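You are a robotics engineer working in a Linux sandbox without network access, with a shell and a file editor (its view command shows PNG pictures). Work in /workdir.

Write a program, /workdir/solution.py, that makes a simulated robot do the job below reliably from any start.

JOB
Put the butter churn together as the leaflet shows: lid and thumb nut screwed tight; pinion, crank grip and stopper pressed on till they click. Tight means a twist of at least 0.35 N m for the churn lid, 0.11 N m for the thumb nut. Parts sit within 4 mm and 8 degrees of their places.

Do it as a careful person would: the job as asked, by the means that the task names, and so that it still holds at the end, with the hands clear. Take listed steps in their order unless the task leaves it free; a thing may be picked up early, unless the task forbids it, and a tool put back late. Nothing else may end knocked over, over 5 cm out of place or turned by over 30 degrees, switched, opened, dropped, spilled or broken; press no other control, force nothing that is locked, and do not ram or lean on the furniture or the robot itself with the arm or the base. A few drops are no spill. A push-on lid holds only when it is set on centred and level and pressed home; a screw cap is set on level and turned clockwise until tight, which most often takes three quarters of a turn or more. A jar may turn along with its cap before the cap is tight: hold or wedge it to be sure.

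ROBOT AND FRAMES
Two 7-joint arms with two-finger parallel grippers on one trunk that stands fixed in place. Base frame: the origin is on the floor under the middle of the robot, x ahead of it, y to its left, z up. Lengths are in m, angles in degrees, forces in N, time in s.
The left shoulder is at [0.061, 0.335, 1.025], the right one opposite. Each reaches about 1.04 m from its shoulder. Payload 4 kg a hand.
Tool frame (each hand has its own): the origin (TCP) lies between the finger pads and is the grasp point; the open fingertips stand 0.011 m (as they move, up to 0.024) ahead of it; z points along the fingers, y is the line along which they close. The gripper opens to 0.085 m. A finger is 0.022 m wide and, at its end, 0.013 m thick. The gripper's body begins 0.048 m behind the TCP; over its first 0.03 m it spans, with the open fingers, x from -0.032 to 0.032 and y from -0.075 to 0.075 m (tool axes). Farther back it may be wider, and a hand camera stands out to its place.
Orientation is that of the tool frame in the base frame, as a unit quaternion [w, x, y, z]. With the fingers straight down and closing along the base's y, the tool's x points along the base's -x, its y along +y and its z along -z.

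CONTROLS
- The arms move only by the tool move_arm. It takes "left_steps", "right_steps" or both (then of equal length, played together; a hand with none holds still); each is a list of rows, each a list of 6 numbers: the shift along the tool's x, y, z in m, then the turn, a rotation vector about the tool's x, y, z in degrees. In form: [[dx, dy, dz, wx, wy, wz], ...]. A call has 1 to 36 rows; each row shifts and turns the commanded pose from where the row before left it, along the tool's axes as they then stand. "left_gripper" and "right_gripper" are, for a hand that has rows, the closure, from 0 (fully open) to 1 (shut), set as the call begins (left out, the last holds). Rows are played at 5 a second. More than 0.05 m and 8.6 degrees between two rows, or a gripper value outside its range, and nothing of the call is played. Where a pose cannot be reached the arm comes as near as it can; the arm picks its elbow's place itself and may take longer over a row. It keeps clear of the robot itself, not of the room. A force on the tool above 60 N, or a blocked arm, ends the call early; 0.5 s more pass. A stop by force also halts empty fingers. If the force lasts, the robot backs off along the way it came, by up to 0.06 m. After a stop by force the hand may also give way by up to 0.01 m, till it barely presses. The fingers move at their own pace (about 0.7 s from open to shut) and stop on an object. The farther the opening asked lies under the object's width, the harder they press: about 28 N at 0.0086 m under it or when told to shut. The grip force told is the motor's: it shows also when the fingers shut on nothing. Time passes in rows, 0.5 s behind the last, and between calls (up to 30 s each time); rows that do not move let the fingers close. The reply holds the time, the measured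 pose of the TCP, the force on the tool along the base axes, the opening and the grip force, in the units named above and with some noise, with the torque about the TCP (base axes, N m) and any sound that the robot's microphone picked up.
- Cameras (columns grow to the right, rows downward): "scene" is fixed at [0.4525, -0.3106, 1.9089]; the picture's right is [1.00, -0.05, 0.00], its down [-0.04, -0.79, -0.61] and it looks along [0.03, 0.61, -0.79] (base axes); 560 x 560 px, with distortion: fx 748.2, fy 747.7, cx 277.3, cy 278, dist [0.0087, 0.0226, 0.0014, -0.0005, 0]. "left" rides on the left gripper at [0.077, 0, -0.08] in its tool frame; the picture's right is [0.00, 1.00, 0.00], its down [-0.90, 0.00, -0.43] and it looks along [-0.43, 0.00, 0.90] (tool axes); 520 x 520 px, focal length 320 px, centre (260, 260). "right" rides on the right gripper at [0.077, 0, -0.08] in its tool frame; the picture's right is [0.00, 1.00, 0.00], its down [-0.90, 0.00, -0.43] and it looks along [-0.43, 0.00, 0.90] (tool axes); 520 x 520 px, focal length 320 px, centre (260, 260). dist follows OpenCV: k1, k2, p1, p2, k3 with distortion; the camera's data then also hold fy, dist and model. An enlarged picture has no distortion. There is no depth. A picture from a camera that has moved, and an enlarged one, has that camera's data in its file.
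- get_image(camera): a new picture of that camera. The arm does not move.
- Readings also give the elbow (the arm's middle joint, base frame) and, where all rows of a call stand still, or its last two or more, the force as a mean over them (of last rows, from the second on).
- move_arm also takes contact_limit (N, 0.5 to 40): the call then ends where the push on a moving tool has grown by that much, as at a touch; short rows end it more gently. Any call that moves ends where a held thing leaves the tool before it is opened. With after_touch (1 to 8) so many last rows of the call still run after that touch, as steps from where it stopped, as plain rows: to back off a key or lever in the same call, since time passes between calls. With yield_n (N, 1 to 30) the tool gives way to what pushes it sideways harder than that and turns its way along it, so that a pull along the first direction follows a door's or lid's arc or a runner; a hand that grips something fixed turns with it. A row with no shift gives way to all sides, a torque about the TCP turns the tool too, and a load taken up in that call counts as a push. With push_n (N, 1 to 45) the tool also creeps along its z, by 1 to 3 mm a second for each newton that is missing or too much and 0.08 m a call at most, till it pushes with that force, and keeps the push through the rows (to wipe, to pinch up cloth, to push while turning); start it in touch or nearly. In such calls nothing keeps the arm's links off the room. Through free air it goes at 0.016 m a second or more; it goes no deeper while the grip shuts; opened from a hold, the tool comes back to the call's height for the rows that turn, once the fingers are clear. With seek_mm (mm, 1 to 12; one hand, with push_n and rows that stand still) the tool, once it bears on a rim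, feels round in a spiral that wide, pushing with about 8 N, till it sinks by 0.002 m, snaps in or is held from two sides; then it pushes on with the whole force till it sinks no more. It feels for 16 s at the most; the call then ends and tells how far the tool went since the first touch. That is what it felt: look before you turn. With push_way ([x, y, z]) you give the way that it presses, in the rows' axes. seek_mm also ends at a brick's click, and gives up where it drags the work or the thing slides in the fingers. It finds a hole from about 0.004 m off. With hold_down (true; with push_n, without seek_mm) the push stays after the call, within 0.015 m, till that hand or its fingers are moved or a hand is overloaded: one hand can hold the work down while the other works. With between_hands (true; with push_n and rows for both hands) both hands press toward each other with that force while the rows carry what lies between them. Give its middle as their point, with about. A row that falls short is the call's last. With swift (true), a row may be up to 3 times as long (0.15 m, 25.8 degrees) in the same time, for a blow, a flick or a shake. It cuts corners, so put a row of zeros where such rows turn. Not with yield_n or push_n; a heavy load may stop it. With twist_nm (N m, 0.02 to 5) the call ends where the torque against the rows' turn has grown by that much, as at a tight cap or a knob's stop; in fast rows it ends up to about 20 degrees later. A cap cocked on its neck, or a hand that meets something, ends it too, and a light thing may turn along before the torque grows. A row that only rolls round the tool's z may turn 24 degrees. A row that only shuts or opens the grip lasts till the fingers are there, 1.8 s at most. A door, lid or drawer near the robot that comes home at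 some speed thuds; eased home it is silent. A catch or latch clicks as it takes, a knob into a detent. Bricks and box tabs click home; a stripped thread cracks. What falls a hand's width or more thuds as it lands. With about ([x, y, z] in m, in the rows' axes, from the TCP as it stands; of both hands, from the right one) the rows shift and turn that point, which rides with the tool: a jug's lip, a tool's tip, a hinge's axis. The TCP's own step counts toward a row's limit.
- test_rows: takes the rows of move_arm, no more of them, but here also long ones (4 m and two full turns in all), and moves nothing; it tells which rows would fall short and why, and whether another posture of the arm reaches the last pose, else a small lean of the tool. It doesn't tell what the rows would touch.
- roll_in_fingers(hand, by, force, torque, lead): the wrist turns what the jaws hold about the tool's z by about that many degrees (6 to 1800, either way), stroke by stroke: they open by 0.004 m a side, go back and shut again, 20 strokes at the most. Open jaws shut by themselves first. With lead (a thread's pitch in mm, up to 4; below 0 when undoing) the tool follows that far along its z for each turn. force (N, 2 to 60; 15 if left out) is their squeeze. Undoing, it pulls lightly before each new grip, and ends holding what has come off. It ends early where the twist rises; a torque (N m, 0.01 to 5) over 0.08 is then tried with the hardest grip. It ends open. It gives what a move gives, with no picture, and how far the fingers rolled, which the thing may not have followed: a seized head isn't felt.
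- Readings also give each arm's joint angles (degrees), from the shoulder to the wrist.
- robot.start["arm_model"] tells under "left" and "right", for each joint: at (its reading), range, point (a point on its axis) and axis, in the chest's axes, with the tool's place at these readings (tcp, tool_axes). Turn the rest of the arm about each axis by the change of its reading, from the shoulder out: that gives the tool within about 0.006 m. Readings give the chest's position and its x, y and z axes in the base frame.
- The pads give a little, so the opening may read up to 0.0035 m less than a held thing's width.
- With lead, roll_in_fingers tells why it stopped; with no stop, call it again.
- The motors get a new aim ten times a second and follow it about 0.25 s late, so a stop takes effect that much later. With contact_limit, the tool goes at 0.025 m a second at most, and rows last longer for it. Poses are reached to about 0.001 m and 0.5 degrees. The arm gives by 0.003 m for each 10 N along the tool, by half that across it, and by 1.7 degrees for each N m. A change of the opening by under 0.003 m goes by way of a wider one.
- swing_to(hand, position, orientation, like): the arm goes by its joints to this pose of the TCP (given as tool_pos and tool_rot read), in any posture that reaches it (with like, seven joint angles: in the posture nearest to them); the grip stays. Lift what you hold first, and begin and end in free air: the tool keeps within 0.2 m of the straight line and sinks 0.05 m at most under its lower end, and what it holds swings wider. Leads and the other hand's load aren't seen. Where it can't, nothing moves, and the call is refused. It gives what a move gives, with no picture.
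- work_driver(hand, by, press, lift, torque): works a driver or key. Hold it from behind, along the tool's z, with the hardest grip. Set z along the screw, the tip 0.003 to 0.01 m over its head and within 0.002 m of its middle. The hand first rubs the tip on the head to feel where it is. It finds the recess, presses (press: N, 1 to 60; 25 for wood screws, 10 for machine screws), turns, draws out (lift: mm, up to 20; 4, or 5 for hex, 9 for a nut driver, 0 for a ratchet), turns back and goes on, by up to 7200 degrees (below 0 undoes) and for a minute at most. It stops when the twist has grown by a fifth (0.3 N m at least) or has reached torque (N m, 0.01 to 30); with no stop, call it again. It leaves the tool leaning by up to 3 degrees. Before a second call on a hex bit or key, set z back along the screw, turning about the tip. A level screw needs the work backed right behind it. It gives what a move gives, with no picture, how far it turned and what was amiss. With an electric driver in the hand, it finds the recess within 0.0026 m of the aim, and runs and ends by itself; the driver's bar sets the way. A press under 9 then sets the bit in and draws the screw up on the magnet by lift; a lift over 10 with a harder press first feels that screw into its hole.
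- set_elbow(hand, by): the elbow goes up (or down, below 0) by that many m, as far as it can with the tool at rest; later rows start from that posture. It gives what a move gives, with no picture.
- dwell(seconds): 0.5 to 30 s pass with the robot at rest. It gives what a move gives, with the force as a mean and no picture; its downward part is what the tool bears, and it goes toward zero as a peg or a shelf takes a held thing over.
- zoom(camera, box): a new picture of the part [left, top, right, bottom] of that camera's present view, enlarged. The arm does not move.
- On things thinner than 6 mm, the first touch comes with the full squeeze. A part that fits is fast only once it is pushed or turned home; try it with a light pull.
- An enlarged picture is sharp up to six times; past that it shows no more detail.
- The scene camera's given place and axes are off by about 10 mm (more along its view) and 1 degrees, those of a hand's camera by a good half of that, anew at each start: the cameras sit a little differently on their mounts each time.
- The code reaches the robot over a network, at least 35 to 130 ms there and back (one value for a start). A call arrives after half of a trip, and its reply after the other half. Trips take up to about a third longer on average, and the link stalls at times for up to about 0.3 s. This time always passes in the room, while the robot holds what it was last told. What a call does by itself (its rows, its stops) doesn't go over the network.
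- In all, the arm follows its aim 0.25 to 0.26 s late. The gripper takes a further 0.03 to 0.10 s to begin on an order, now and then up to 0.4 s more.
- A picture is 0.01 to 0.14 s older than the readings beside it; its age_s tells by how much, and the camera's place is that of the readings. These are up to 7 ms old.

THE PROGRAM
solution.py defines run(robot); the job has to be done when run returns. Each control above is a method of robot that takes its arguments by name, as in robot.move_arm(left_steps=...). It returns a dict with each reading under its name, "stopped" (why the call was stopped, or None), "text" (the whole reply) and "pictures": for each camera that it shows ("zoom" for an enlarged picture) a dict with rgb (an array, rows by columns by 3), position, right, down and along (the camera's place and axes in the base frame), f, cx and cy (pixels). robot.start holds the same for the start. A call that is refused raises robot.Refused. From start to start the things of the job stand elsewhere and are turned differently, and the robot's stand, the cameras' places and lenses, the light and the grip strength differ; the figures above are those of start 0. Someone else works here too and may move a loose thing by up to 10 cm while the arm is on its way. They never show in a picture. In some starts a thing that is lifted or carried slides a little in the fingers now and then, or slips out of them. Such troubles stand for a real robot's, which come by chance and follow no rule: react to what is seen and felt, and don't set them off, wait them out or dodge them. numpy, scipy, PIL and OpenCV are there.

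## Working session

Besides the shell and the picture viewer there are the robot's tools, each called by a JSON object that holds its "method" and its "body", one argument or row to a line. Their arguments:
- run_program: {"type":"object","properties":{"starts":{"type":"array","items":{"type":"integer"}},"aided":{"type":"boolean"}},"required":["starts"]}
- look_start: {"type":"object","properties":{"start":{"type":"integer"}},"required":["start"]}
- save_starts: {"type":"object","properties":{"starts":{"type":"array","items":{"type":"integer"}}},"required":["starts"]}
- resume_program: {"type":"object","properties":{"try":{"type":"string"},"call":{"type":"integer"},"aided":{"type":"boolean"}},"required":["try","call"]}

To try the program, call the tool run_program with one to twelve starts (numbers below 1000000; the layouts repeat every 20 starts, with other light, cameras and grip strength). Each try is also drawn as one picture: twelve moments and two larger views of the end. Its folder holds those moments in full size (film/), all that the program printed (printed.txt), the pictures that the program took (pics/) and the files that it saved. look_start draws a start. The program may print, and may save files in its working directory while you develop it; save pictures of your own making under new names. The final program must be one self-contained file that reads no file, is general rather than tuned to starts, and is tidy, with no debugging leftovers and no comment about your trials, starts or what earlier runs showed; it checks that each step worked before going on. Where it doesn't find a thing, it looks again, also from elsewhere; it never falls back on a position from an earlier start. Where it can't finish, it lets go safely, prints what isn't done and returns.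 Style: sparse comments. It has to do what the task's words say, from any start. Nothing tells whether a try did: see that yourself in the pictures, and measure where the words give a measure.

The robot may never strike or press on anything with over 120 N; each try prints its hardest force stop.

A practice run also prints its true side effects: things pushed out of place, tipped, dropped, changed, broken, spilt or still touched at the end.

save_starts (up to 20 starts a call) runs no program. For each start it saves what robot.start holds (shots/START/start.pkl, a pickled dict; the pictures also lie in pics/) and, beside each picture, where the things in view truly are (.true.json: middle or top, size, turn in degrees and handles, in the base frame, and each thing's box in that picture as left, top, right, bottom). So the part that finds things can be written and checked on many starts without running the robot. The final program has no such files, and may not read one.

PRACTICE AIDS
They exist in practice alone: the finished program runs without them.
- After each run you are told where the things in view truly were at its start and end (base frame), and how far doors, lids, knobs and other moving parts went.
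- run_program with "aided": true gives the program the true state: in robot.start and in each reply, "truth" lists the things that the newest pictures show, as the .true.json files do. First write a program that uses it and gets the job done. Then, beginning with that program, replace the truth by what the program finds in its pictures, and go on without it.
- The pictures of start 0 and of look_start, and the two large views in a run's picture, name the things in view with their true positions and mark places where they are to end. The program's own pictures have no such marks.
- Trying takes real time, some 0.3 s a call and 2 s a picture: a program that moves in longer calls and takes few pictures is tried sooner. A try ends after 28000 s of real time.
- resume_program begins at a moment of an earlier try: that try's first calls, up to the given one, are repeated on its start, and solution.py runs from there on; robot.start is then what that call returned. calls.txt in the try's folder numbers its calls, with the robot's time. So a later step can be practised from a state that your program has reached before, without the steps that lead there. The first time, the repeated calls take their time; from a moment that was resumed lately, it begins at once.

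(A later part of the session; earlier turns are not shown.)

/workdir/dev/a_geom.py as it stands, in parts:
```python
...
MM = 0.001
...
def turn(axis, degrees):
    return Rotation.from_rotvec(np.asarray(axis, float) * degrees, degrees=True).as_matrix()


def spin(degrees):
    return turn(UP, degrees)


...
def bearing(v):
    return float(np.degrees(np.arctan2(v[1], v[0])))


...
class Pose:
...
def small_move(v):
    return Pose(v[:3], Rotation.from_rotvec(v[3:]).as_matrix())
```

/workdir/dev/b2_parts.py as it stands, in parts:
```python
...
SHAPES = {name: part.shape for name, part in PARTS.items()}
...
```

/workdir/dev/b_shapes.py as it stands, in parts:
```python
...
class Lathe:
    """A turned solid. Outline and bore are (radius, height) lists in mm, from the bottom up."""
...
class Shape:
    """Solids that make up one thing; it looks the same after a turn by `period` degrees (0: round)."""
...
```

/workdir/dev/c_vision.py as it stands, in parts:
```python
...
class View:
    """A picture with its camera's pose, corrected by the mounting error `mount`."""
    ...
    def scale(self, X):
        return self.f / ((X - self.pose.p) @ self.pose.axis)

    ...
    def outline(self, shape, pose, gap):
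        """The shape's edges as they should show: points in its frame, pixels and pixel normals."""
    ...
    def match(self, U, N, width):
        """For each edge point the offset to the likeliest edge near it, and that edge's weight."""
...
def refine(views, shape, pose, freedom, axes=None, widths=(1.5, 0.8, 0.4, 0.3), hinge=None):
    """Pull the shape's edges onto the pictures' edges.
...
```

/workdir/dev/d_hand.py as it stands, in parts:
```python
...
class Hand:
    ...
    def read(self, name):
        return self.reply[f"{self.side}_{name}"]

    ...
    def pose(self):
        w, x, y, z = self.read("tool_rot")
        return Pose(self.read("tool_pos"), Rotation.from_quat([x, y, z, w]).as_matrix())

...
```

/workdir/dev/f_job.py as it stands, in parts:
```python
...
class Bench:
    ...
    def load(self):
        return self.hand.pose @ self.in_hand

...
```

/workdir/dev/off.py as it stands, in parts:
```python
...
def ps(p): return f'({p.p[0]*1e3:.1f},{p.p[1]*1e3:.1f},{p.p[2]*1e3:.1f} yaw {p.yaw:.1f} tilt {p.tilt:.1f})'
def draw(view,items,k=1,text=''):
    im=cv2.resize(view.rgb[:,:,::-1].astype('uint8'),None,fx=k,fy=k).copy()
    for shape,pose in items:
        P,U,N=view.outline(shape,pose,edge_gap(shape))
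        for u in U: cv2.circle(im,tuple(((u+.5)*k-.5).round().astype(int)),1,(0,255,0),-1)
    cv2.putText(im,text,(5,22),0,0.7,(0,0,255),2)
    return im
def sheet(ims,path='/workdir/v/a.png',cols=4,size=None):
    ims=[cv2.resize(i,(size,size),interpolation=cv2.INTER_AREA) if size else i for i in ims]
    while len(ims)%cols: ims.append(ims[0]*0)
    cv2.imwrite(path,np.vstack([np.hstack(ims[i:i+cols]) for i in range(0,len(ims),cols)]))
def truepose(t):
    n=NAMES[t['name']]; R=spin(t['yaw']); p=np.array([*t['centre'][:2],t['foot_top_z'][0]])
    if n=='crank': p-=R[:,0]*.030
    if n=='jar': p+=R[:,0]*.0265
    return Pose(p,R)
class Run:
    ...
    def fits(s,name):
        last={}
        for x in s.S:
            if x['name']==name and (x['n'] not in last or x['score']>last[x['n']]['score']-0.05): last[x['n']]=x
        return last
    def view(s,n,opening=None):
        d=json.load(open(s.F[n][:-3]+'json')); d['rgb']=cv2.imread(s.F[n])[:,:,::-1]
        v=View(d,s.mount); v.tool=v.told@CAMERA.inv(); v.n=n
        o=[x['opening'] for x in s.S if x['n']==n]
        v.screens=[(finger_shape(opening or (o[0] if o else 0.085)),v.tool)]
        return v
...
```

View /workdir/start0/pics/000_scene.png

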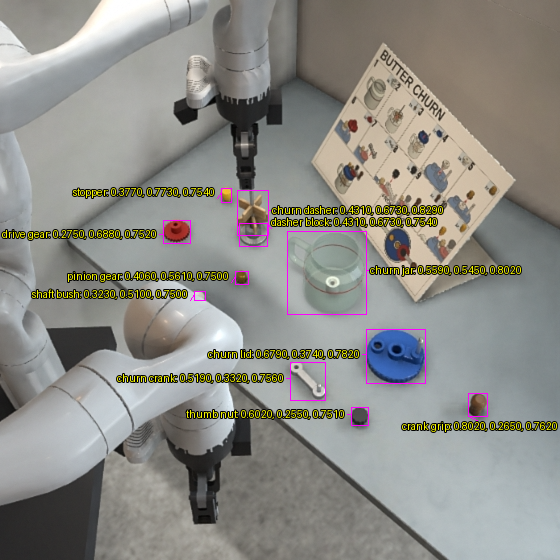

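View /workdir/runs/019_start2/film.png

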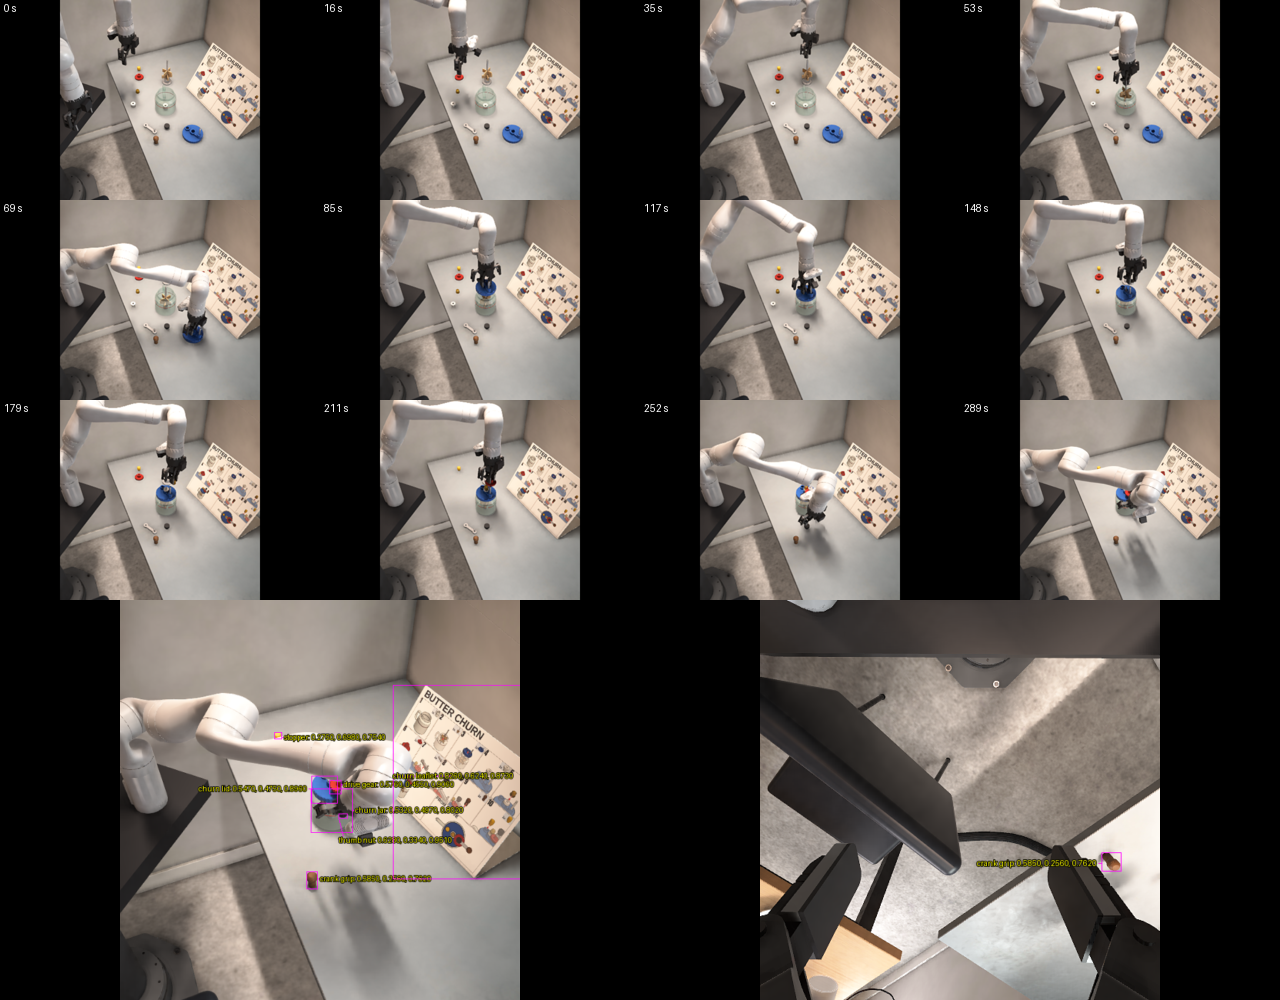

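```bash
cd /workdir; nproc; free -g; cat dev/geo.py dev/t3.py; cat dev/e3.py; ls shots/2; cat runs/019_start2/log.txt | cut -c1-210 | head -150
```

```text
2
               total        used        free      shared  buff/cache   available
Mem:               3           0           3           0           0           3
Swap:              0           0           0
# parametrised models for offline geometry fitting
G0=dict(
 stopper=dict(rp=7.3,c0=1.45,hp=10.05,R=10.4,H=28,c=1.6,ch=2.15),
 pinion=dict(R=9.35,H=20,c=1.3,ch=1.95,rt=11.1,ht=8.15,foot=0.71,crest=0.24),
 bush=dict(rp=8.55,hp=12.0,R=13.4,H=20,rb=4.3),
 gear=dict(root=24.7,rt=26.9,ht=8.0,R=11.0,H=25,rb=4.3,foot=0.79,crest=0.24),
 nut=dict(rc=8.85,hc=8.9,root=12.8,rt=13.75,H=22,foot=0.98,crest=0.21),
 crank=dict(R=11.0,R2=10.8,H=12.0,H2=12.0,L=59.7,rb=4.15,w=12.75,z0=0.35,z1=11.0,rp=3.95,HP=32,c=1.6),
 grip=dict(rs=9.5,h1=21.65,h2=29.1,h3=38.55,R=13.0,rt=7.85,H=44),
 lid=dict(R=50.1,H=17.6,c=0.5,rc=15.0,hc=32.7,bc=8.05,cc=1.35,xs=33.1,rs=12.0,hs=28.65,bs=7.35,xp=36.5,rq=10.85,hq=41.5,rp=4.0,HP=85,w=20.95,hr=31.95),
 dasher=dict(r=4,H=162,L=62,w=6,a0=26,a1=50,b0=58,b1=82),
 block=dict(R=27.85,h=7.55,r=15.95,H=28),
 jar=dict(R=55.35,zr=72.4,rb=12.8,zb=30.4,rk=8.1,rh=4.2,zk=26.1,ro=44.8,ri=40.8,H=125),
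)
def make(n,g):
    g=type('g',(),g)
    if n=='stopper': return Shape([Lathe([(g.rp-g.c0,0),(g.rp,g.c0),(g.rp,g.hp),(g.R,g.hp),(g.R,g.H-g.ch),(g.R-g.c,g.H)])])
    if n=='pinion': return Shape([Lathe([(g.R,0),(g.R,g.H-g.ch),(g.R-g.c,g.H)],[(5.7,0),(4.1,1.6),(4.1,12)]),cog(10,g.R,g.rt,g.foot,g.crest,0,g.ht,6)],36)
    if n=='bush': return Shape([Lathe([(g.rp-1.5,0),(g.rp,1.5),(g.rp,g.hp),(g.R,g.hp),(g.R,g.H)],[(5.8,0),(g.rb,1.5),(g.rb,g.H)])])
    if n=='gear': return Shape([Lathe([(g.R,g.ht),(g.R,g.H)],[(g.rb,g.ht),(g.rb,g.H)]),cog(26,g.root,g.rt,g.foot,g.crest,0,g.ht,g.rb)],360/26)
    if n=='nut': return Shape([Lathe([(g.rc,0),(g.rc,g.hc)],[(5.5,0),(4,1.5),(4,g.hc)]),cog(12,g.root,g.rt,g.foot,g.crest,g.hc,g.H)],30)
    if n=='crank': return Shape([Lathe([(g.R,0),(g.R,g.H)],[(5.3,0),(g.rb,1),(g.rb,g.H)]),Lathe([(g.R2,0),(g.R2,g.H2),(g.rp,g.H2),(g.rp,g.HP-g.c),(g.rp-g.c,g.HP)],at=(g.L,0,0)),box(g.L-14,g.w,g.z0,g.z1,at=(g.L/2,0,0))],360)
    if n=='grip': return Shape([Lathe([(g.rs,0),(g.rs,g.h1),(g.R,g.h2),(g.R,g.h3),(g.rt,g.H)])])
    if n=='lid': return Shape([Lathe([(g.R,0),(g.R,g.H-g.c),(g.R-g.c,g.H),(g.rc,g.H),(g.rc,g.hc)],[(47,0),(47,13),(g.bc,13),(g.bc,g.hc-g.cc),(g.bc+g.cc,g.hc)]),
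        Lathe([(g.rs,g.H),(g.rs,g.hs)],[(g.bs,g.H),(g.bs,g.hs-g.cc),(g.bs+g.cc,g.hs)],at=(-g.xs,0,0)),
        Lathe([(g.rq,g.H),(g.rq,g.hq),(g.rp,g.hq),(g.rp,g.HP-1),(g.rp-1,g.HP)],at=(g.xp,0,0)),box(20,g.w,g.H,g.hr,at=(25,0,0))],360)
    if n=='dasher': return Shape([Lathe([(g.r-1,0),(g.r,1),(g.r,g.H-1),(g.r-1,g.H)])]+[box(g.L,g.w,*z,R=spin(a)) for z,a in(((g.a0,g.a1),0),((g.a0,g.a1),90),((g.b0,g.b1),45),((g.b0,g.b1),135))],90)
    if n=='block': return Shape([Lathe([(g.R,0),(g.R,g.h),(g.r,g.h),(g.r,g.H)],[(4.5,8),(4.5,g.H)])])
    if n=='jar': return Shape([Lathe([(g.rb,5),(g.rb,g.zb)],[(g.rh,5),(g.rh,g.zk),(g.rk,g.zb)]),Lathe([(g.R,g.zr)],clear=True),Lathe([(g.ro,g.H)],[(g.ri,g.H)],clear=True)])
exec(open('/workdir/dev/off.py').read())
S=pickle.load(open('/workdir/runs/004_start0/saved.pkl','rb'))
R=pickle.load(open('/workdir/runs/005_start0/saved.pkl','rb'))
mount=small_move(pickle.load(open('/workdir/v/mount0.pkl','rb')))
TOP=dict(stopper=.028,gear=.025,pinion=.02,bush=.02,crank=.016,nut=.022,lid=.036,dasher=.165)
def esc(v,sh,pose,w):
    P,U,N=v.outline(sh,pose,edge_gap(sh)); sp=max(w*MM*v.scale(pose(sh.middle)),1.0)
    o,wt=v.match(U,N,max(sp,1.5)); return np.mean(wt*np.exp(-.5*(o/sp)**2))
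def start(v,sh,p,reach,axes=None,full=False):
    ys=[0] if sh.period in(0,360) else np.arange(0,sh.period,min(sh.period/6,5))
    return max((slide(v,sh,p@Pose(R=spin(y)),reach,axes) for y in ys),key=lambda f:f.score).pose
for n in sys.argv[1:]:
    g=dict(G0[n]); sh=make(n,g); groups=[]
    tag=[k for k in NAMES if NAMES[k]==n][0]
    vs=[View(s,mount) for s in S if s['tag']==(tag if n!='block' else 'churn dasher')]
    p=start(vs[0],sh,truepose(S[0]['truth'][tag]),.004)
    groups.append([vs,p,(2,2,.01,0.01,0.01,5 if sh.period else 0)])
    for s in R:
        if n in TOP and s['tag'] in(tag+' side',tag+' under'):
            v=View(s); tool=Pose(*s['left']); p=tool@Pose([-0.0 if n!='crank' else .03,0,.013+TOP[n]-(.008 if n=='dasher' else 0)],np.diag([-1,1,-1]))
            p=start(v,sh,p,.014,v.pose.R); groups.append([[v],p,(5,5,5,2,2,5 if sh.period else 0)])
    for it in range(4):
        for G in groups: G[1]=refine(G[0],sh,G[1],G[2]).pose
        for k in g:
            if k in('H','HP') and n not in('lid','crank') or k=='HP': continue
            sc=.1 if k in('foot','crest') else 1
            ds=np.array([-2,-1.4,-.9,-.5,0,.5,.9,1.4,2] if it==0 else [-.6,-.3,-.15,0,.15,.3,.6] if it<3 else [-.1,0,.1])*sc*(2 if n in('dasher','jar','block','grip') and it<2 else 1)
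            sco=[]
            for d in ds:
                try: s2=make(n,{**g,k:g[k]+d}); sco.append(sum(esc(v,s2,G[1],.5 if it==0 else .25) for G in groups for v in G[0])-1e-3*abs(d))
                except Exception as e: sco.append(-1)
            g[k]=round(float(g[k]+ds[np.argmax(sco)]),2)
        sh=make(n,g)
    fs=[refine(G[0],sh,G[1],G[2]) for G in groups]
    print(f' {n}=dict('+','.join(f'{k}={v}' for k,v in g.items())+'),  #',[round(f.score,2) for f in fs],flush=True)
    ims=[draw(v,[(sh,f.pose)]) for G,f in zip(groups,fs) for v in G[0]]
    sheet(ims,f'/workdir/v/g_{n}.png',4)
import pickle
class Spy:
    def __init__(s,r): s.r=r; s.start=r.start; s.last=r.start; s.Refused=r.Refused
    def __getattr__(s,k):
        def f(**a):
            s.last=getattr(s.r,k)(**a); return s.last
        return f
def run(robot):
    np.set_printoptions(precision=4, suppress=True, linewidth=160)
    robot=Spy(robot); L=Hand(robot,'left'); R=Hand(robot,'right'); T={}; log=[]
    def upd():
        for t in robot.last.get('truth') or []: T[t['name']]=t
    def keep(tag):
        upd(); p=dict(robot.last['pictures']['zoom']); p['tag']=tag; p['truth']=dict(T); p['tool']=(L.pose.p,L.pose.R); p['q']=L.read('joint angles'); log.append(p)
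    upd()
    R.go(Pose((0.28,-0.1,1.15),pointing(0)))
    print('R',R.pose.p,R.read('elbow'),R.reply['stopped'])
    L.reply=R.reply
    for k,(p,yaw,lean) in enumerate([((0.38,0.60,1.08),20,0),((0.62,0.33,1.08),-20,0),((0.52,0.40,0.98),-100,0),((0.42,0.47,1.0),-170,0),((0.42,0.5,0.98),-90,-22),((0.42,0.5,1.0),-20,15)]):
        g=Pose(p,pointing(yaw,lean)); s=L.go(g); e=L.pose.p-g.p; upd()
        if k<2:
            L.look(box=(0,20,280,300)); keep(f'survey{k}')
            L.look(box=(240,20,520,300)); keep(f'survey{k}')
        c=[]
        for n in ['shaft bush','drive gear','pinion gear','thumb nut','stopper','churn crank']:
            if n in T:
                x,y,z=(L.pose@CAMERA).inv()(T[n]['centre']); u,v=260+320*x/z,260+320*y/z
                if 45<u<475 and 45<v<(440 if 190<u<330 else 290): c.append(n)
        for n in c[:3]:
            L.look(T[n]['centre'],0.09); keep(n)
        print(k,L.reply['t'],s,e*1000,(L.pose.p-g.p)*1000,angle_between(L.pose.axis,g.axis),L.read('joint angles'),L.read('elbow'),c)
    pickle.dump(log,open('saved.pkl','wb'))
pics
start.pkl
#1 t2.6 move_arm {right_steps: 10} (346.1,480.9,1026.7 yaw 0.0 tilt 0.0) F [-0.1, 0.0, -0.1] Tz -0.01 w 0.0853 q7 -149.6 el [0.09, 0.34, 1.44]
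#3 t4.8 move_arm {steps: 8} (419.8,499.3,1000.7 yaw -19.8 tilt 14.9) F [-0.3, -0.9, 0.1] Tz 0.0 w 0.0853 q7 -112.1 el [0.13, 0.35, 1.44]
locate ['bush'] Fit(374.2,425.0,740.9 yaw 69.0 tilt 0.0) s=0.94
locate ['nut'] Fit(599.6,358.6,741.0 yaw 57.1 tilt 0.0) s=0.83
locate ['crank'] Fit(497.0,325.4,740.6 yaw -17.7 tilt 0.0) s=0.71
#7 t10.3 move_arm {steps: 16} (420.0,500.0,979.7 yaw -90.1 tilt 21.8) F [0.4, 0.2, -0.3] Tz -0.02 w 0.0853 q7 -90.2 el [0.16, 0.32, 1.43]
locate ['bush'] Fit(375.2,426.3,742.4 yaw 69.0 tilt 0.0) s=0.89
locate ['gear'] Fit(304.0,642.2,738.3 yaw 48.8 tilt 0.0) s=0.90
locate ['pinion'] Fit(351.4,526.5,738.9 yaw 43.8 tilt 0.0) s=0.74
#11 t16.2 move_arm {steps: 18} (419.5,470.2,1000.8 yaw -169.8 tilt 0.3) F [-0.5, 0.0, 0.0] Tz -0.03 w 0.0853 q7 13.4 el [0.15, 0.36, 1.43]
locate ['bush'] Fit(377.1,425.4,741.5 yaw 69.0 tilt 0.0) s=0.90
locate ['gear'] Fit(305.2,641.7,738.8 yaw 48.8 tilt 0.0) s=0.88
locate ['pinion'] Fit(352.9,526.0,739.8 yaw 43.8 tilt 0.0) s=0.68
#15 t21.3 move_arm {steps: 14} (519.7,400.2,980.1 yaw -100.2 tilt 0.3) F [-1.0, -0.3, 0.5] Tz 0.03 w 0.0853 q7 -64.4 el [0.24, 0.33, 1.41]
locate ['bush'] Fit(376.3,425.9,741.3 yaw 69.0 tilt 0.0) s=0.92
locate ['pinion'] Fit(352.0,526.5,739.3 yaw 43.5 tilt 0.0) s=0.72
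locate ['nut'] Fit(600.6,360.3,741.3 yaw 57.2 tilt 0.0) s=0.81
#19 t26.7 move_arm {steps: 17} (380.7,580.7,1060.2 yaw -10.0 tilt 0.4) F [0.6, 0.5, 0.0] Tz 0.03 w 0.0853 q7 -120.4 el [0.17, 0.35, 1.43]
locate ['bush'] Fit(374.4,425.3,742.0 yaw 69.0 tilt 0.0) s=0.92
locate ['gear'] Fit(304.5,640.4,738.2 yaw 48.8 tilt 0.0) s=0.84
locate ['pinion'] Fit(351.3,525.2,738.7 yaw 44.1 tilt 0.0) s=0.69
table 0.7400428348153807 mount [0.0006 0.0034 0.0001]
MARK cal call 22
> fit dasher
 > pick dasher
  #23 t34.6 move_arm {steps: 10, gripper: 0.647} (475.2,667.1,961.6 yaw -0.0 tilt 0.2) F [-0.4, 0.2, 0.2] Tz -0.02 w 0.0301 q7 -122.3 el [0.3, 0.42, 1.35]
  > sight dasher
   locate ['dasher'] Fit(476.3,670.5,748.0 yaw 34.8 tilt 0.0) s=0.66
  < sight True 
  #25 t36.4 move_arm {steps: 3} (476.5,670.5,941.3 yaw -0.0 tilt 0.2) F [0.3, -0.2, 0.9] Tz -0.03 w 0.0301 q7 -121.5 el [0.31, 0.42, 1.35]
  #26 t39.0 move_arm {steps: 10, contact_limit: 6} (476.6,670.5,901.6 yaw -0.0 tilt 0.2) F [-0.2, -0.2, -0.4] Tz 0.0 w 0.0301 q7 -120.0 el [0.33, 0.42, 1.34]
  #27 t40.1 move_arm {steps: 1, gripper: 1.0} (476.6,670.2,901.7 yaw 0.0 tilt 0.2) F [0.3, -0.7, -0.7] Tz -0.03 w 0.008 q7 -119.9 el [0.33, 0.42, 1.34]
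  #28 t41.7 move_arm {steps: 5} (476.2,670.9,931.3 yaw -0.0 tilt 0.2) F [1.1, -0.1, -1.5] Tz -0.02 w 0.008 q7 -121.0 el [0.32, 0.42, 1.35]
  > check_grip
  < check_grip Fit(476.8,672.9,777.9 yaw 35.0 tilt 0.9) s=0.62 in_hand (0.2,0.1,-154.1 yaw 34.9 tilt 0.6)
 #30 t45.7 move_arm {steps: 16} (587.0,453.7,1043.7 yaw -25.0 tilt 0.8) F [0.0, 0.1, -0.2] Tz 0.01 w 0.008 q7 -128.9 el [0.3, 0.32, 1.36]
 > sight jar
  locate ['jar'] Fit(545.3,475.0,740.0 yaw -54.5 tilt 0.0) s=0.71
 < sight True 
 > check_grip
 < check_grip Fit(585.9,456.2,889.7 yaw 9.8 tilt 0.2) s=0.61 in_hand (0.2,-0.1,-154.4 yaw 34.8 tilt 0.6)
 #33 t48.2 move_arm {steps: 6} (545.2,473.2,1041.5 yaw -25.0 tilt 0.6) F [0.0, 0.3, -0.7] Tz -0.01 w 0.008 q7 -125.3 el [0.27, 0.32, 1.39]
 #34 t50.6 move_arm {steps: 9} (546.4,474.3,951.2 yaw -25.0 tilt 0.6) F [-0.1, -0.1, -0.8] Tz 0.02 w 0.008 q7 -122.8 el [0.3, 0.32, 1.37]
 > slide_on (545.3,475.0,746.5 yaw 10.0 tilt 0.0) (545.3,475.0,770.5 yaw 10.0 tilt 0.0)
  #35 t53.1 move_arm {steps: 10} (546.5,474.2,949.3 yaw -25.0 tilt 0.6) F [0.0, 0.0, -1.5] Tz 0.02 w 0.008 q7 -122.7 el [0.3, 0.32, 1.37]
  #36 t54.5 move_arm {steps: 4} (545.3,474.9,930.5 yaw -24.4 tilt 0.6) F [0.6, 0.0, -0.7] Tz -0.01 w 0.008 q7 -122.3 el [0.3, 0.32, 1.37]
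  #37 t56.9 move_arm {steps: 9, contact_limit: 6} (545.9,474.3,900.6 yaw -24.4 tilt 0.3) F [-1.1, -1.5, 1.9] Tz 0.01 w 0.008 q7 -121.1 el [0.32, 0.32, 1.36]
  #38 t58.4 move_arm {steps: 5, push_n: 7.0} (546.1,474.5,900.6 yaw -24.4 tilt 0.4) F [-1.0, -2.3, 7.0] Tz 0.0 w 0.008 q7 -121.1 el [0.32, 0.32, 1.36]
 < slide_on True 
 > release 0.0220
  #39 t59.8 move_arm {steps: 1, gripper: 0.647} (545.8,474.2,900.6 yaw -24.4 tilt 0.3) F [0.4, -0.3, 0.8] Tz -0.01 w 0.0302 q7 -121.1 el [0.31, 0.32, 1.36]
TRUTH churn jar [0.533, 0.497, 0.802] -62.0 [0.74, 0.865] [0.165, 0.112, 0.125]
TRUTH churn dasher [0.545, 0.473, 0.828] 11.0 [0.747, 0.909] [0.062, 0.062, 0.162]
MARK dasher call 39
> fit lid
 > pick lid
  #40 t63.4 move_arm {steps: 15, gripper: 0.388} (734.6,367.5,840.4 yaw -18.2 tilt 0.2) F [0.3, -0.6, -0.5] Tz 0.04 w 0.0522 q7 -147.0 el [0.43, 0.3, 1.21]
  > sight lid
   locate ['lid'] Fit(734.4,370.1,740.1 yaw -18.3 tilt 0.0) s=0.62
  < sight True 
  #42 t65.5 move_arm {steps: 3} (733.8,369.7,823.8 yaw -18.1 tilt 0.2) F [0.6, 0.0, 0.7] Tz 0.03 w 0.0522 q7 -146.4 el [0.44, 0.29, 1.21]
  #43 t68.0 move_arm {steps: 10, contact_limit: 6} (733.6,370.2,783.5 yaw -18.6 tilt 0.2) F [0.2, 0.4, -0.2] Tz -0.01 w 0.0522 q7 -145.2 el [0.44, 0.29, 1.19]
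  #44 t69.2 move_arm {steps: 1, gripper: 1.0} (733.5,370.0,785.2 yaw -18.6 tilt 0.2) F [0.1, -1.0, 0.0] Tz -0.02 w 0.0299 q7 -145.2 el [0.45, 0.29, 1.19]
  #45 t70.8 move_arm {steps: 5} (733.9,370.6,813.8 yaw -18.6 tilt 0.2) F [0.3, -0.3, -1.7] Tz -0.03 w 0.0299 q7 -145.8 el [0.44, 0.29, 1.2]
  > check_grip
  < check_grip Fit(735.0,371.9,769.4 yaw -18.6 tilt 0.0) s=0.64 in_hand (1.1,0.3,-45.2 yaw 0.1 tilt 0.2)
 #47 t74.6 move_arm {steps: 15} (590.4,410.6,979.3 yaw -54.4 tilt 0.3) F [0.4, -0.1, -1.8] Tz 0.04 w 0.0299 q7 -105.0 el [0.3, 0.31, 1.37]
 > sight jar
  locate ['jar'] Fit(545.4,474.5,740.1 yaw -46.4 tilt 0.0) s=0.62
 < sight True 
 > shaft_tip
 < shaft_tip [0.546  0.4745 0.9086] 
 > check_grip
 < check_grip Fit(591.5,411.0,934.5 yaw -54.1 tilt 0.1) s=0.63 in_hand (1.1,0.3,-45.3 yaw 0.3 tilt 0.4)
 #51 t79.7 move_arm {steps: 7} (543.2,475.2,980.6 yaw -46.7 tilt 0.3) F [0.7, -0.3, -1.6] Tz 0.02 w 0.0299 q7 -103.6 el [0.28, 0.33, 1.38]
 #52 t82.9 move_arm {steps: 13, contact_limit: 6} (544.8,475.4,929.7 yaw -46.7 tilt 0.3) F [-0.4, -0.7, -2.2] Tz 0.01 w 0.0299 q7 -102.0 el [0.3, 0.33, 1.37]
 > slide_on (545.4,474.5,858.6 yaw -46.4 tilt 0.0) (545.4,474.5,870.6 yaw -46.4 tilt 0.0)
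  #53 t84.9 move_arm {steps: 7} (543.8,475.2,940.4 yaw -46.7 tilt 0.3) F [-0.6, -0.2, -1.3] Tz -0.04 w 0.0299 q7 -102.3 el [0.29, 0.33, 1.38]
  #54 t86.2 move_arm {steps: 4} (544.0,475.0,921.1 yaw -46.7 tilt 0.3) F [-0.1, 0.4, -1.7] Tz -0.02 w 0.0299 q7 -101.7 el [0.3, 0.33, 1.37]
  #55 t88.1 move_arm {steps: 7, contact_limit: 6} (544.2,474.6,902.9 yaw -46.7 tilt 0.3) F [-0.3, -0.7, -3.1] Tz -0.03 w 0.0299 q7 -101.0 el [0.31, 0.33, 1.37] stopped in row 7 (left hand): the force on the too
  #56 t89.7 move_arm {steps: 5, push_n: 7.0} (544.2,474.6,902.9 yaw -46.7 tilt 0.3) F [-1.6, -0.8, 4.2] Tz -0.04 w 0.0299 q7 -100.9 el [0.31, 0.33, 1.37]
 < slide_on True 
 > screw_lid [0.5454 0.4745 0.8586]
  #57 t95.7 move_arm {steps: 27, push_n: 14.0, twist_nm: 0.17} (546.3,471.0,899.6 yaw 101.2 tilt 0.2) F [-5.5, -2.0, 11.3] Tz 0.11 w 0.0299 q7 80.6 el [0.27, 0.47, 1.36]
  > release 0.0160
   #58 t97.5 move_arm {steps: 1, gripper: 0.459} (546.3,471.0,899.7 yaw 101.2 tilt 0.2) F [-0.3, -1.1, 0.2] Tz 0.0 w 0.0462 q7 80.6 el [0.27, 0.47, 1.36]
  #59 t99.0 move_arm {steps: 5} (546.6,473.1,977.2 yaw 101.2 tilt 0.2) F [0.2, -0.8, -0.2] Tz 0.0 w 0.0462 q7 83.2 el [0.25, 0.46, 1.38]
  #60 t104.8 move_arm {steps: 26} (544.8,475.2,984.6 yaw -79.0 tilt 0.4) F [-0.1, 0.1, 1.0] Tz 0.03 w 0.0462 q7 -76.9 el [0.27, 0.36, 1.39]
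  #61 t105.7 set_elbow {hand: left, by: 0.15} (544.9,475.2,984.6 yaw -79.0 tilt 0.4) F [-0.5, -1.4, 0.6] Tz 0.01 w 0.0462 q7 -76.9 el [0.27, 0.36, 1.39] left hand out of reach, approached as far as the arm can:
  #62 t107.4 move_arm {steps: 6} (545.5,472.6,929.0 yaw -78.7 tilt 0.2) F [0.0, 0.0, -0.3] Tz 0.01 w 0.0462 q7 -77.3 el [0.28, 0.37, 1.38]
  #63 t109.6 move_arm {steps: 8, contact_limit: 6} (545.3,473.3,898.4 yaw -78.7 tilt 0.2) F [0.2, 0.0, -0.3] Tz -0.04 w 0.0462 q7 -76.6 el [0.3, 0.37, 1.37]
  #64 t110.7 move_arm {steps: 1, gripper: 1.0} (545.3,473.4,898.7 yaw -78.7 tilt 0.2) F [-0.1, 0.1, 0.4] Tz -0.01 w 0.0299 q7 -76.6 el [0.3, 0.37, 1.37]
  #65 t115.5 move_arm {steps: 23, push_n: 14.0, twist_nm: 0.17} (546.7,473.7,894.1 yaw 143.0 tilt 0.1) F [0.8, 1.8, 1.7] Tz -0.06 w 0.0291 q7 42.3 el [0.27, 0.46, 1.36] stopped in row 20 (left hand): the torque
  #66 t117.3 move_arm {steps: 6, push_n: 25.0} (547.1,473.6,894.0 yaw 139.4 tilt 0.2) F [-4.7, 0.0, 25.2] Tz 0.37 w 0.0286 q7 45.3 el [0.28, 0.46, 1.36]
  #67 t119.0 move_arm {steps: 6, push_n: 25.0} (547.1,473.5,893.9 yaw 134.9 tilt 0.2) F [-4.5, 0.2, 25.3] Tz 0.47 w 0.0286 q7 49.2 el [0.27, 0.46, 1.36]
  #68 t120.8 move_arm {steps: 6, push_n: 25.0} (547.2,473.4,893.8 yaw 130.6 tilt 0.2) F [-4.6, 0.6, 25.6] Tz 0.54 w 0.0286 q7 52.8 el [0.27, 0.47, 1.36]
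  > release 0.0160
   #69 t122.6 move_arm {steps: 1, gripper: 0.459} (547.3,473.3,893.7 yaw 130.7 tilt 0.1) F [-0.3, -0.4, 0.4] Tz 0.0 w 0.0456 q7 52.8 el [0.27, 0.46, 1.36]
  #70 t130.1 move_arm {steps: 34} (545.8,474.3,987.2 yaw -47.0 tilt 0.1) F [-0.1, -0.3, 0.5] Tz -0.01 w 0.0456 q7 -108.1 el [0.27, 0.35, 1.39]
  #71 t130.9 set_elbow {hand: left, by: 0.15} (545.7,474.4,987.1 yaw -47.0 tilt 0.1) F [0.0, 0.5, -1.3] Tz -0.04 w 0.0456 q7 -108.1 el [0.27, 0.35, 1.39] left hand out of reach, approached as far as the arm can
  > sight lid 30
   locate ['lid'] Fit(546.3,476.3,853.1 yaw -34.6 tilt 0.0) s=0.59
  < sight True 
TRUTH churn jar [0.532, 0.497, 0.802] -58.0 [0.74, 0.865] [0.165, 0.112, 0.125]
TRUTH churn lid [0.547, 0.474, 0.896] -35.0 [0.853, 0.938] [0.102, 0.102, 0.085]
MARK lid call 72
> fit bush
 > pick bush
  #73 t136.6 move_arm {steps: 14, gripper: 0.426} (375.1,424.0,836.3 yaw -19.9 tilt 0.1) F [-1.0, 0.1, -0.4] Tz -0.01 w 0.0485 q7 -125.4 el [0.23, 0.33, 1.41]
  > sight bush
   locate ['bush'] Fit(375.7,424.4,740.0 yaw 69.0 tilt 0.0) s=0.80
  < sight True 
  #75 t138.1 move_arm {steps: 3} (375.6,424.1,816.4 yaw -19.8 tilt 0.1) F [-1.1, -0.9, -0.2] Tz 0.0 w 0.0485 q7 -123.1 el [0.25, 0.34, 1.4]
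  #76 t140.6 move_arm {steps: 10, contact_limit: 6} (375.7,424.2,776.1 yaw -19.9 tilt 0.1) F [-0.9, 0.7, -0.9] Tz 0.0 w 0.0485 q7 -118.6 el [0.29, 0.35, 1.38]
  #77 t141.8 move_arm {steps: 1, gripper: 1.0} (375.8,424.2,776.1 yaw -19.9 tilt 0.1) F [0.7, 0.1, 0.0] Tz 0.03 w 0.0268 q7 -118.6 el [0.29, 0.35, 1.38]
  #78 t143.4 move_arm {steps: 5} (375.3,424.0,806.2 yaw -19.9 tilt 0.1) F [0.2, -0.7, -0.1] Tz 0.02 w 0.0268 q7 -123.1 el [0.26, 0.34, 1.4]
  > check_grip
  < check_grip Fit(375.5,425.8,770.4 yaw 69.1 tilt 0.3) s=0.84 in_hand (0.2,0.4,-36.1 yaw 88.9 tilt 0.3)
 #80 t147.7 move_arm {steps: 17} (582.6,450.8,999.2 yaw -33.5 tilt 0.2) F [-0.4, -0.4, 0.1] Tz -0.01 w 0.0268 q7 -123.3 el [0.3, 0.33, 1.37]
 > sight lid
  locate ['lid'] Fit(546.9,475.8,853.1 yaw -34.9 tilt 0.0) s=0.59
 < sight True 
 > shaft_tip
 < shaft_tip [0.5474 0.4758 0.9085] 
 > check_grip
 < check_grip Fit(583.1,452.6,963.6 yaw 55.5 tilt 0.5) s=0.89 in_hand (0.4,0.4,-36.2 yaw 88.9 tilt 0.4)
 > slide_on (546.9,475.8,873.8 yaw 55.1 tilt 0.0) (547.4,475.8,908.8 yaw 55.1 tilt 0.0)
  #84 t153.5 move_arm {steps: 7} (546.7,475.2,969.3 yaw -34.0 tilt 0.3) F [-1.1, 0.2, -0.5] Tz -0.02 w 0.0268 q7 -118.4 el [0.28, 0.34, 1.38]
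  #85 t154.9 move_arm {steps: 4} (547.2,474.7,951.0 yaw -34.0 tilt 0.3) F [0.1, 0.1, -0.4] Tz 0.04 w 0.0268 q7 -118.0 el [0.29, 0.34, 1.38]
  #86 t157.8 move_arm {steps: 12, contact_limit: 6} (547.3,475.0,909.3 yaw -34.0 tilt 0.2) F [-1.5, -1.5, 3.7] Tz -0.02 w 0.0268 q7 -117.3 el [0.3, 0.35, 1.37]
  #87 t159.4 move_arm {steps: 5, push_n: 7.0} (547.2,475.0,909.3 yaw -34.0 tilt 0.1) F [-1.6, -3.2, 7.8] Tz -0.02 w 0.0268 q7 -117.3 el [0.3, 0.35, 1.37]
 < slide_on True 
 > release
  #88 t160.8 move_arm {steps: 1, gripper: 0.544} (547.1,475.0,909.3 yaw -34.0 tilt 0.1) F [0.3, -0.3, 0.1] Tz -0.01 w 0.0387 q7 -117.3 el [0.3, 0.35, 1.37]
 #89 t162.6 move_arm {steps: 6} (547.3,475.6,966.6 yaw -34.0 tilt 0.1) F [0.3, -0.4, 0.6] Tz -0.02 w 0.0387 q7 -118.6 el [0.28, 0.34, 1.38]
 > sight_in_place bush
 < sight_in_place Fit(546.9,477.0,874.5 yaw 55.0 tilt 0.3) s=0.91 
TRUTH churn jar [0.532, 0.497, 0.802] -58.0 [0.74, 0.865] [0.165, 0.112, 0.125]
TRUTH shaft bush [0.547, 0.475, 0.883] 55.0 [0.873, 0.893] [0.027, 0.026, 0.02]
MARK bush call 90
> fit pinion
 > pick pinion
  #91 t166.7 move_arm {steps: 13, gripper: 0.521} (351.6,526.4,834.0 yaw -9.9 tilt 0.1) F [1.1, 0.3, -0.5] Tz 0.0 w 0.0414 q7 -113.8 el [0.24, 0.38, 1.4]
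  > sight pinion
   locate ['pinion'] Fit(352.3,525.7,740.0 yaw 44.0 tilt 0.0) s=0.81
  < sight True 
  #93 t168.4 move_arm {steps: 3} (351.7,526.4,813.5 yaw -9.9 tilt 0.0) F [0.4, 0.1, -0.1] Tz 0.02 w 0.0414 q7 -111.4 el [0.26, 0.39, 1.39]
  #94 t171.2 move_arm {steps: 11, contact_limit: 6} (352.0,526.0,773.9 yaw -9.9 tilt 0.0) F [0.9, 0.6, 0.5] Tz -0.02 w 0.0414 q7 -107.4 el [0.29, 0.41, 1.37]
  #95 t172.4 move_arm {steps: 1, gripper: 1.0} (352.1,526.0,774.0 yaw -9.9 tilt 0.1) F [-0.1, 0.6, 0.6] Tz -0.01 w 0.0188 q7 -107.4 el [0.29, 0.41, 1.37]
  #96 t173.9 move_arm {steps: 5} (352.8,526.0,804.1 yaw -9.9 tilt 0.0) F [0.3, -0.3, -0.5] Tz 0.02 w 0.0188 q7 -110.4 el [0.27, 0.4, 1.38]
```

```bash
cd /workdir; cat > dev/t6.py <<'E'
exec(open('/workdir/dev/off.py').read())
S=pickle.load(open('/workdir/runs/004_start0/saved.pkl','rb'))
mount=small_move(pickle.load(open('/workdir/v/mount0.pkl','rb')))
vs=[View(s,mount) for s in S if s['tag']=='churn jar']
p=truepose(S[0]['truth']['churn jar']); print(ps(p),len(vs),S[0]['truth']['churn jar'])
r=Run('019'); F=r.fits('jar'); print(F.keys())
ims=[cv2.resize(v.rgb[:,:,::-1].astype('uint8'),(520,520)) for v in vs]+[r.view(n).rgb[:,:,::-1].astype('uint8') for n in F]
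sheet(ims,cols=3,size=500)
E
python3 dev/t6.py
```

```text
(579.0,527.6,740.0 yaw -41.0 tilt 0.0) 2 {'name': 'churn jar', 'centre': [0.559, 0.545, 0.802], 'size': [0.165, 0.112, 0.125], 'yaw': -41.0, 'tilt': 0, 'foot_top_z': [0.74, 0.865]}
dict_keys([31, 48])
```

View /workdir/v/a.png

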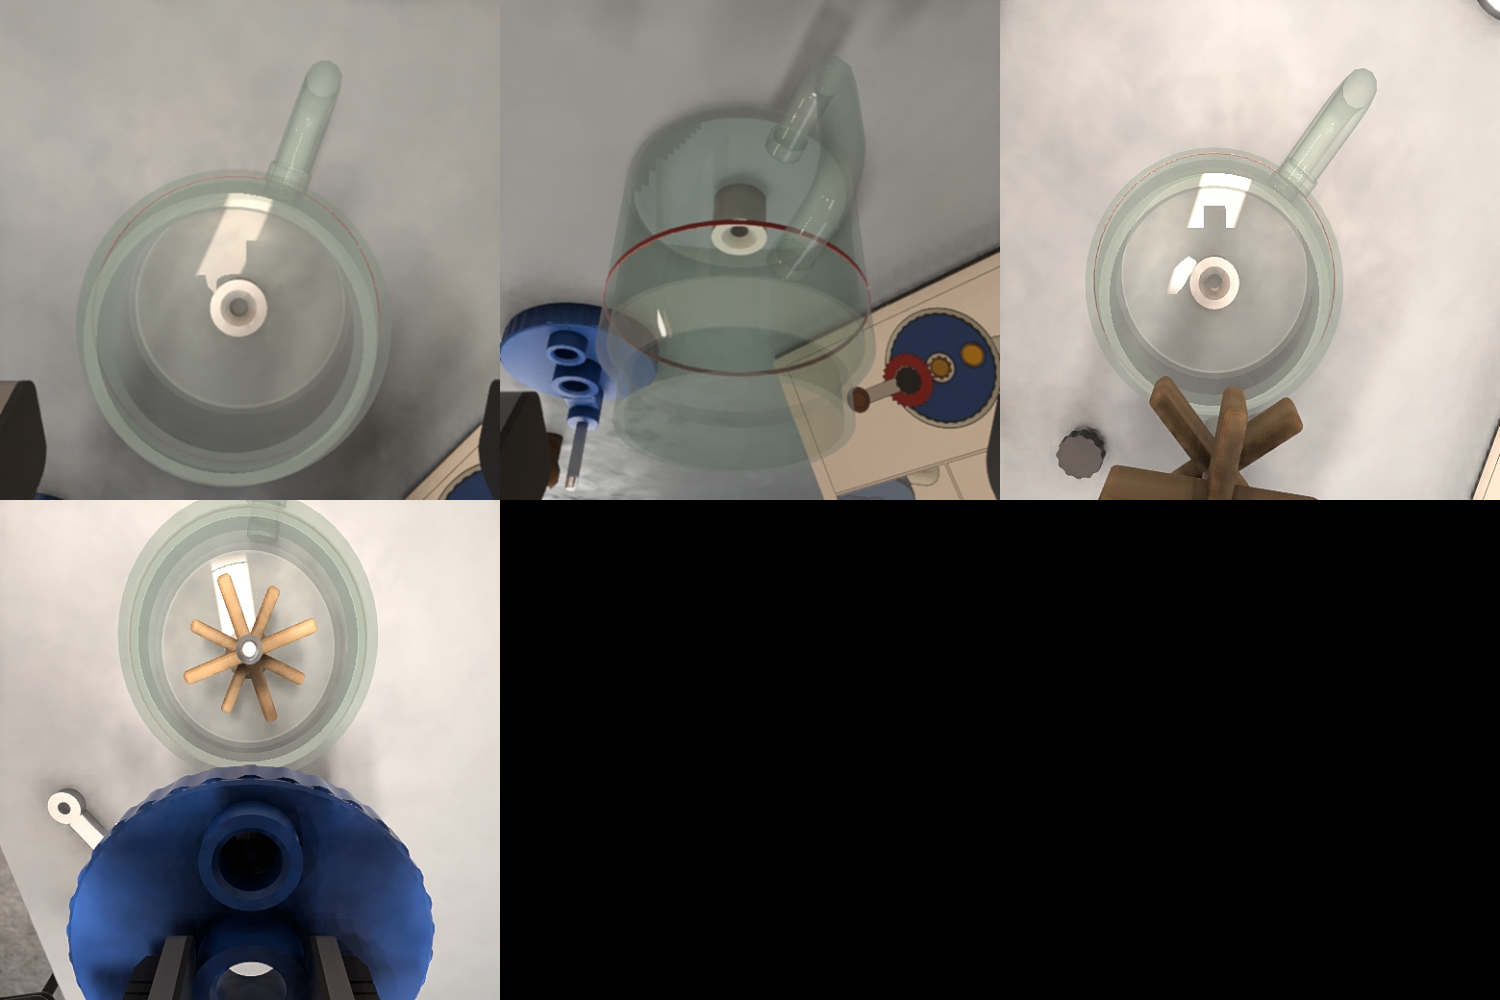

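```bash
cd /workdir; cat > dev/t6.py <<'E'
exec(open('/workdir/dev/off.py').read())
S=pickle.load(open('/workdir/runs/004_start0/saved.pkl','rb'))
mount=small_move(pickle.load(open('/workdir/v/mount0.pkl','rb')))
vs=[View(s,mount) for s in S if s['tag']=='churn jar']
p=truepose(S[0]['truth']['churn jar'])
r=Run('019'); F=r.fits('jar')
def tube(radius,*path):
    out=[]
    for (x0,z0),(x1,z1) in zip(path,path[1:]):
        out.append(Lathe([(radius,0),(radius,np.hypot(x1-x0,z1-z0))],at=(x0,0,z0),R=turn((0,1,0),bearing((z1-z0,x1-x0))),clear=True,smooth=True))
    return out
base=SHAPES['jar'].solids[:4]
def make(g):
    return Shape(tube(g['r'],(-60,g['z0']),(-g['xa'],g['z0']+g['d0']),(-g['X'],g['za']),(-g['X'],g['zb']),(-g['xb'],g['z1']-g['d1']),(-60,g['z1'])),360)
g=dict(r=6.5,z0=25,d0=3,xa=85,X=102,za=42,zb=68,xb=85,d1=3,z1=85)
def esc(v,sh,pose,w):
    P,U,N=v.outline(sh,pose,0.002); sp=max(w*MM*v.scale(pose(sh.middle)),1.0)
    o,wt=v.match(U,N,max(sp,1.5)); return np.mean(wt*np.exp(-.5*(o/sp)**2))
p=refine(vs,Shape(base),p,(2,2,.01,0,0,0)).pose
v31=r.view(31); q=Pose((.5453,.475,.74),spin(-62))
G=[[vs,p],[[v31],q]]
for it in range(5):
    for k in g:
        ds=np.array([-8,-6,-4,-2,0,2,4,6,8] if it<2 else [-2,-1,-.5,0,.5,1,2])*(0.2 if k=='r' else 1)
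        sco=[sum(esc(v,make({**g,k:g[k]+d}),P,1.5 if it<2 else .7) for V,P in G for v in V)-1e-3*abs(d) for d in ds]
        g[k]=round(float(g[k]+ds[np.argmax(sco)]),1)
    for x in G: x[1]=refine(x[0],make(g),x[1],(.01,.01,.01,0,0,1),hinge=(0,0,0)).pose
    print(g,max(sco),[ps(x[1]) for x in G])
sh=Shape(base+make(g).solids,360)
sheet([draw(v,[(sh,P)]) for V,P in G for v in V],cols=3,size=500)
E
python3 dev/t6.py
```

```text
{'r': 7.3, 'z0': 33.0, 'd0': 9.0, 'xa': 85.0, 'X': 98.0, 'za': 40.0, 'zb': 74.0, 'xb': 93.0, 'd1': 3.0, 'z1': 85.0} 2.2397105778019086 ['(579.2,528.3,740.0 yaw -40.7 tilt 0.0)', '(545.3,475.0,740.0 yaw -62.3 tilt 0.0)']
{'r': 7.3, 'z0': 41.0, 'd0': 9.0, 'xa': 93.0, 'X': 98.0, 'za': 38.0, 'zb': 74.0, 'xb': 93.0, 'd1': 3.0, 'z1': 85.0} 2.278360993620838 ['(579.2,528.3,740.0 yaw -40.7 tilt 0.0)', '(545.3,475.0,740.0 yaw -62.2 tilt 0.0)']
{'r': 7.3, 'z0': 41.5, 'd0': 9.0, 'xa': 93.0, 'X': 98.5, 'za': 38.5, 'zb': 73.5, 'xb': 92.5, 'd1': 1.0, 'z1': 85.0} 1.9707238553817983 ['(579.2,528.3,740.0 yaw -40.6 tilt 0.0)', '(545.3,475.0,740.0 yaw -62.2 tilt 0.0)']
{'r': 7.3, 'z0': 42.5, 'd0': 9.5, 'xa': 93.0, 'X': 98.5, 'za': 38.5, 'zb': 74.0, 'xb': 93.0, 'd1': 1.0, 'z1': 85.5} 2.0003821075520922 ['(579.2,528.3,740.0 yaw -40.6 tilt 0.0)', '(545.3,475.0,740.0 yaw -62.2 tilt 0.0)']
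{'r': 7.2, 'z0': 42.0, 'd0': 9.5, 'xa': 93.0, 'X': 99.0, 'za': 38.5, 'zb': 74.0, 'xb': 91.0, 'd1': 0.5, 'z1': 85.5} 2.0218375319462907 ['(579.2,528.3,740.0 yaw -40.5 tilt 0.0)', '(545.3,475.0,740.0 yaw -62.2 tilt 0.0)']
```

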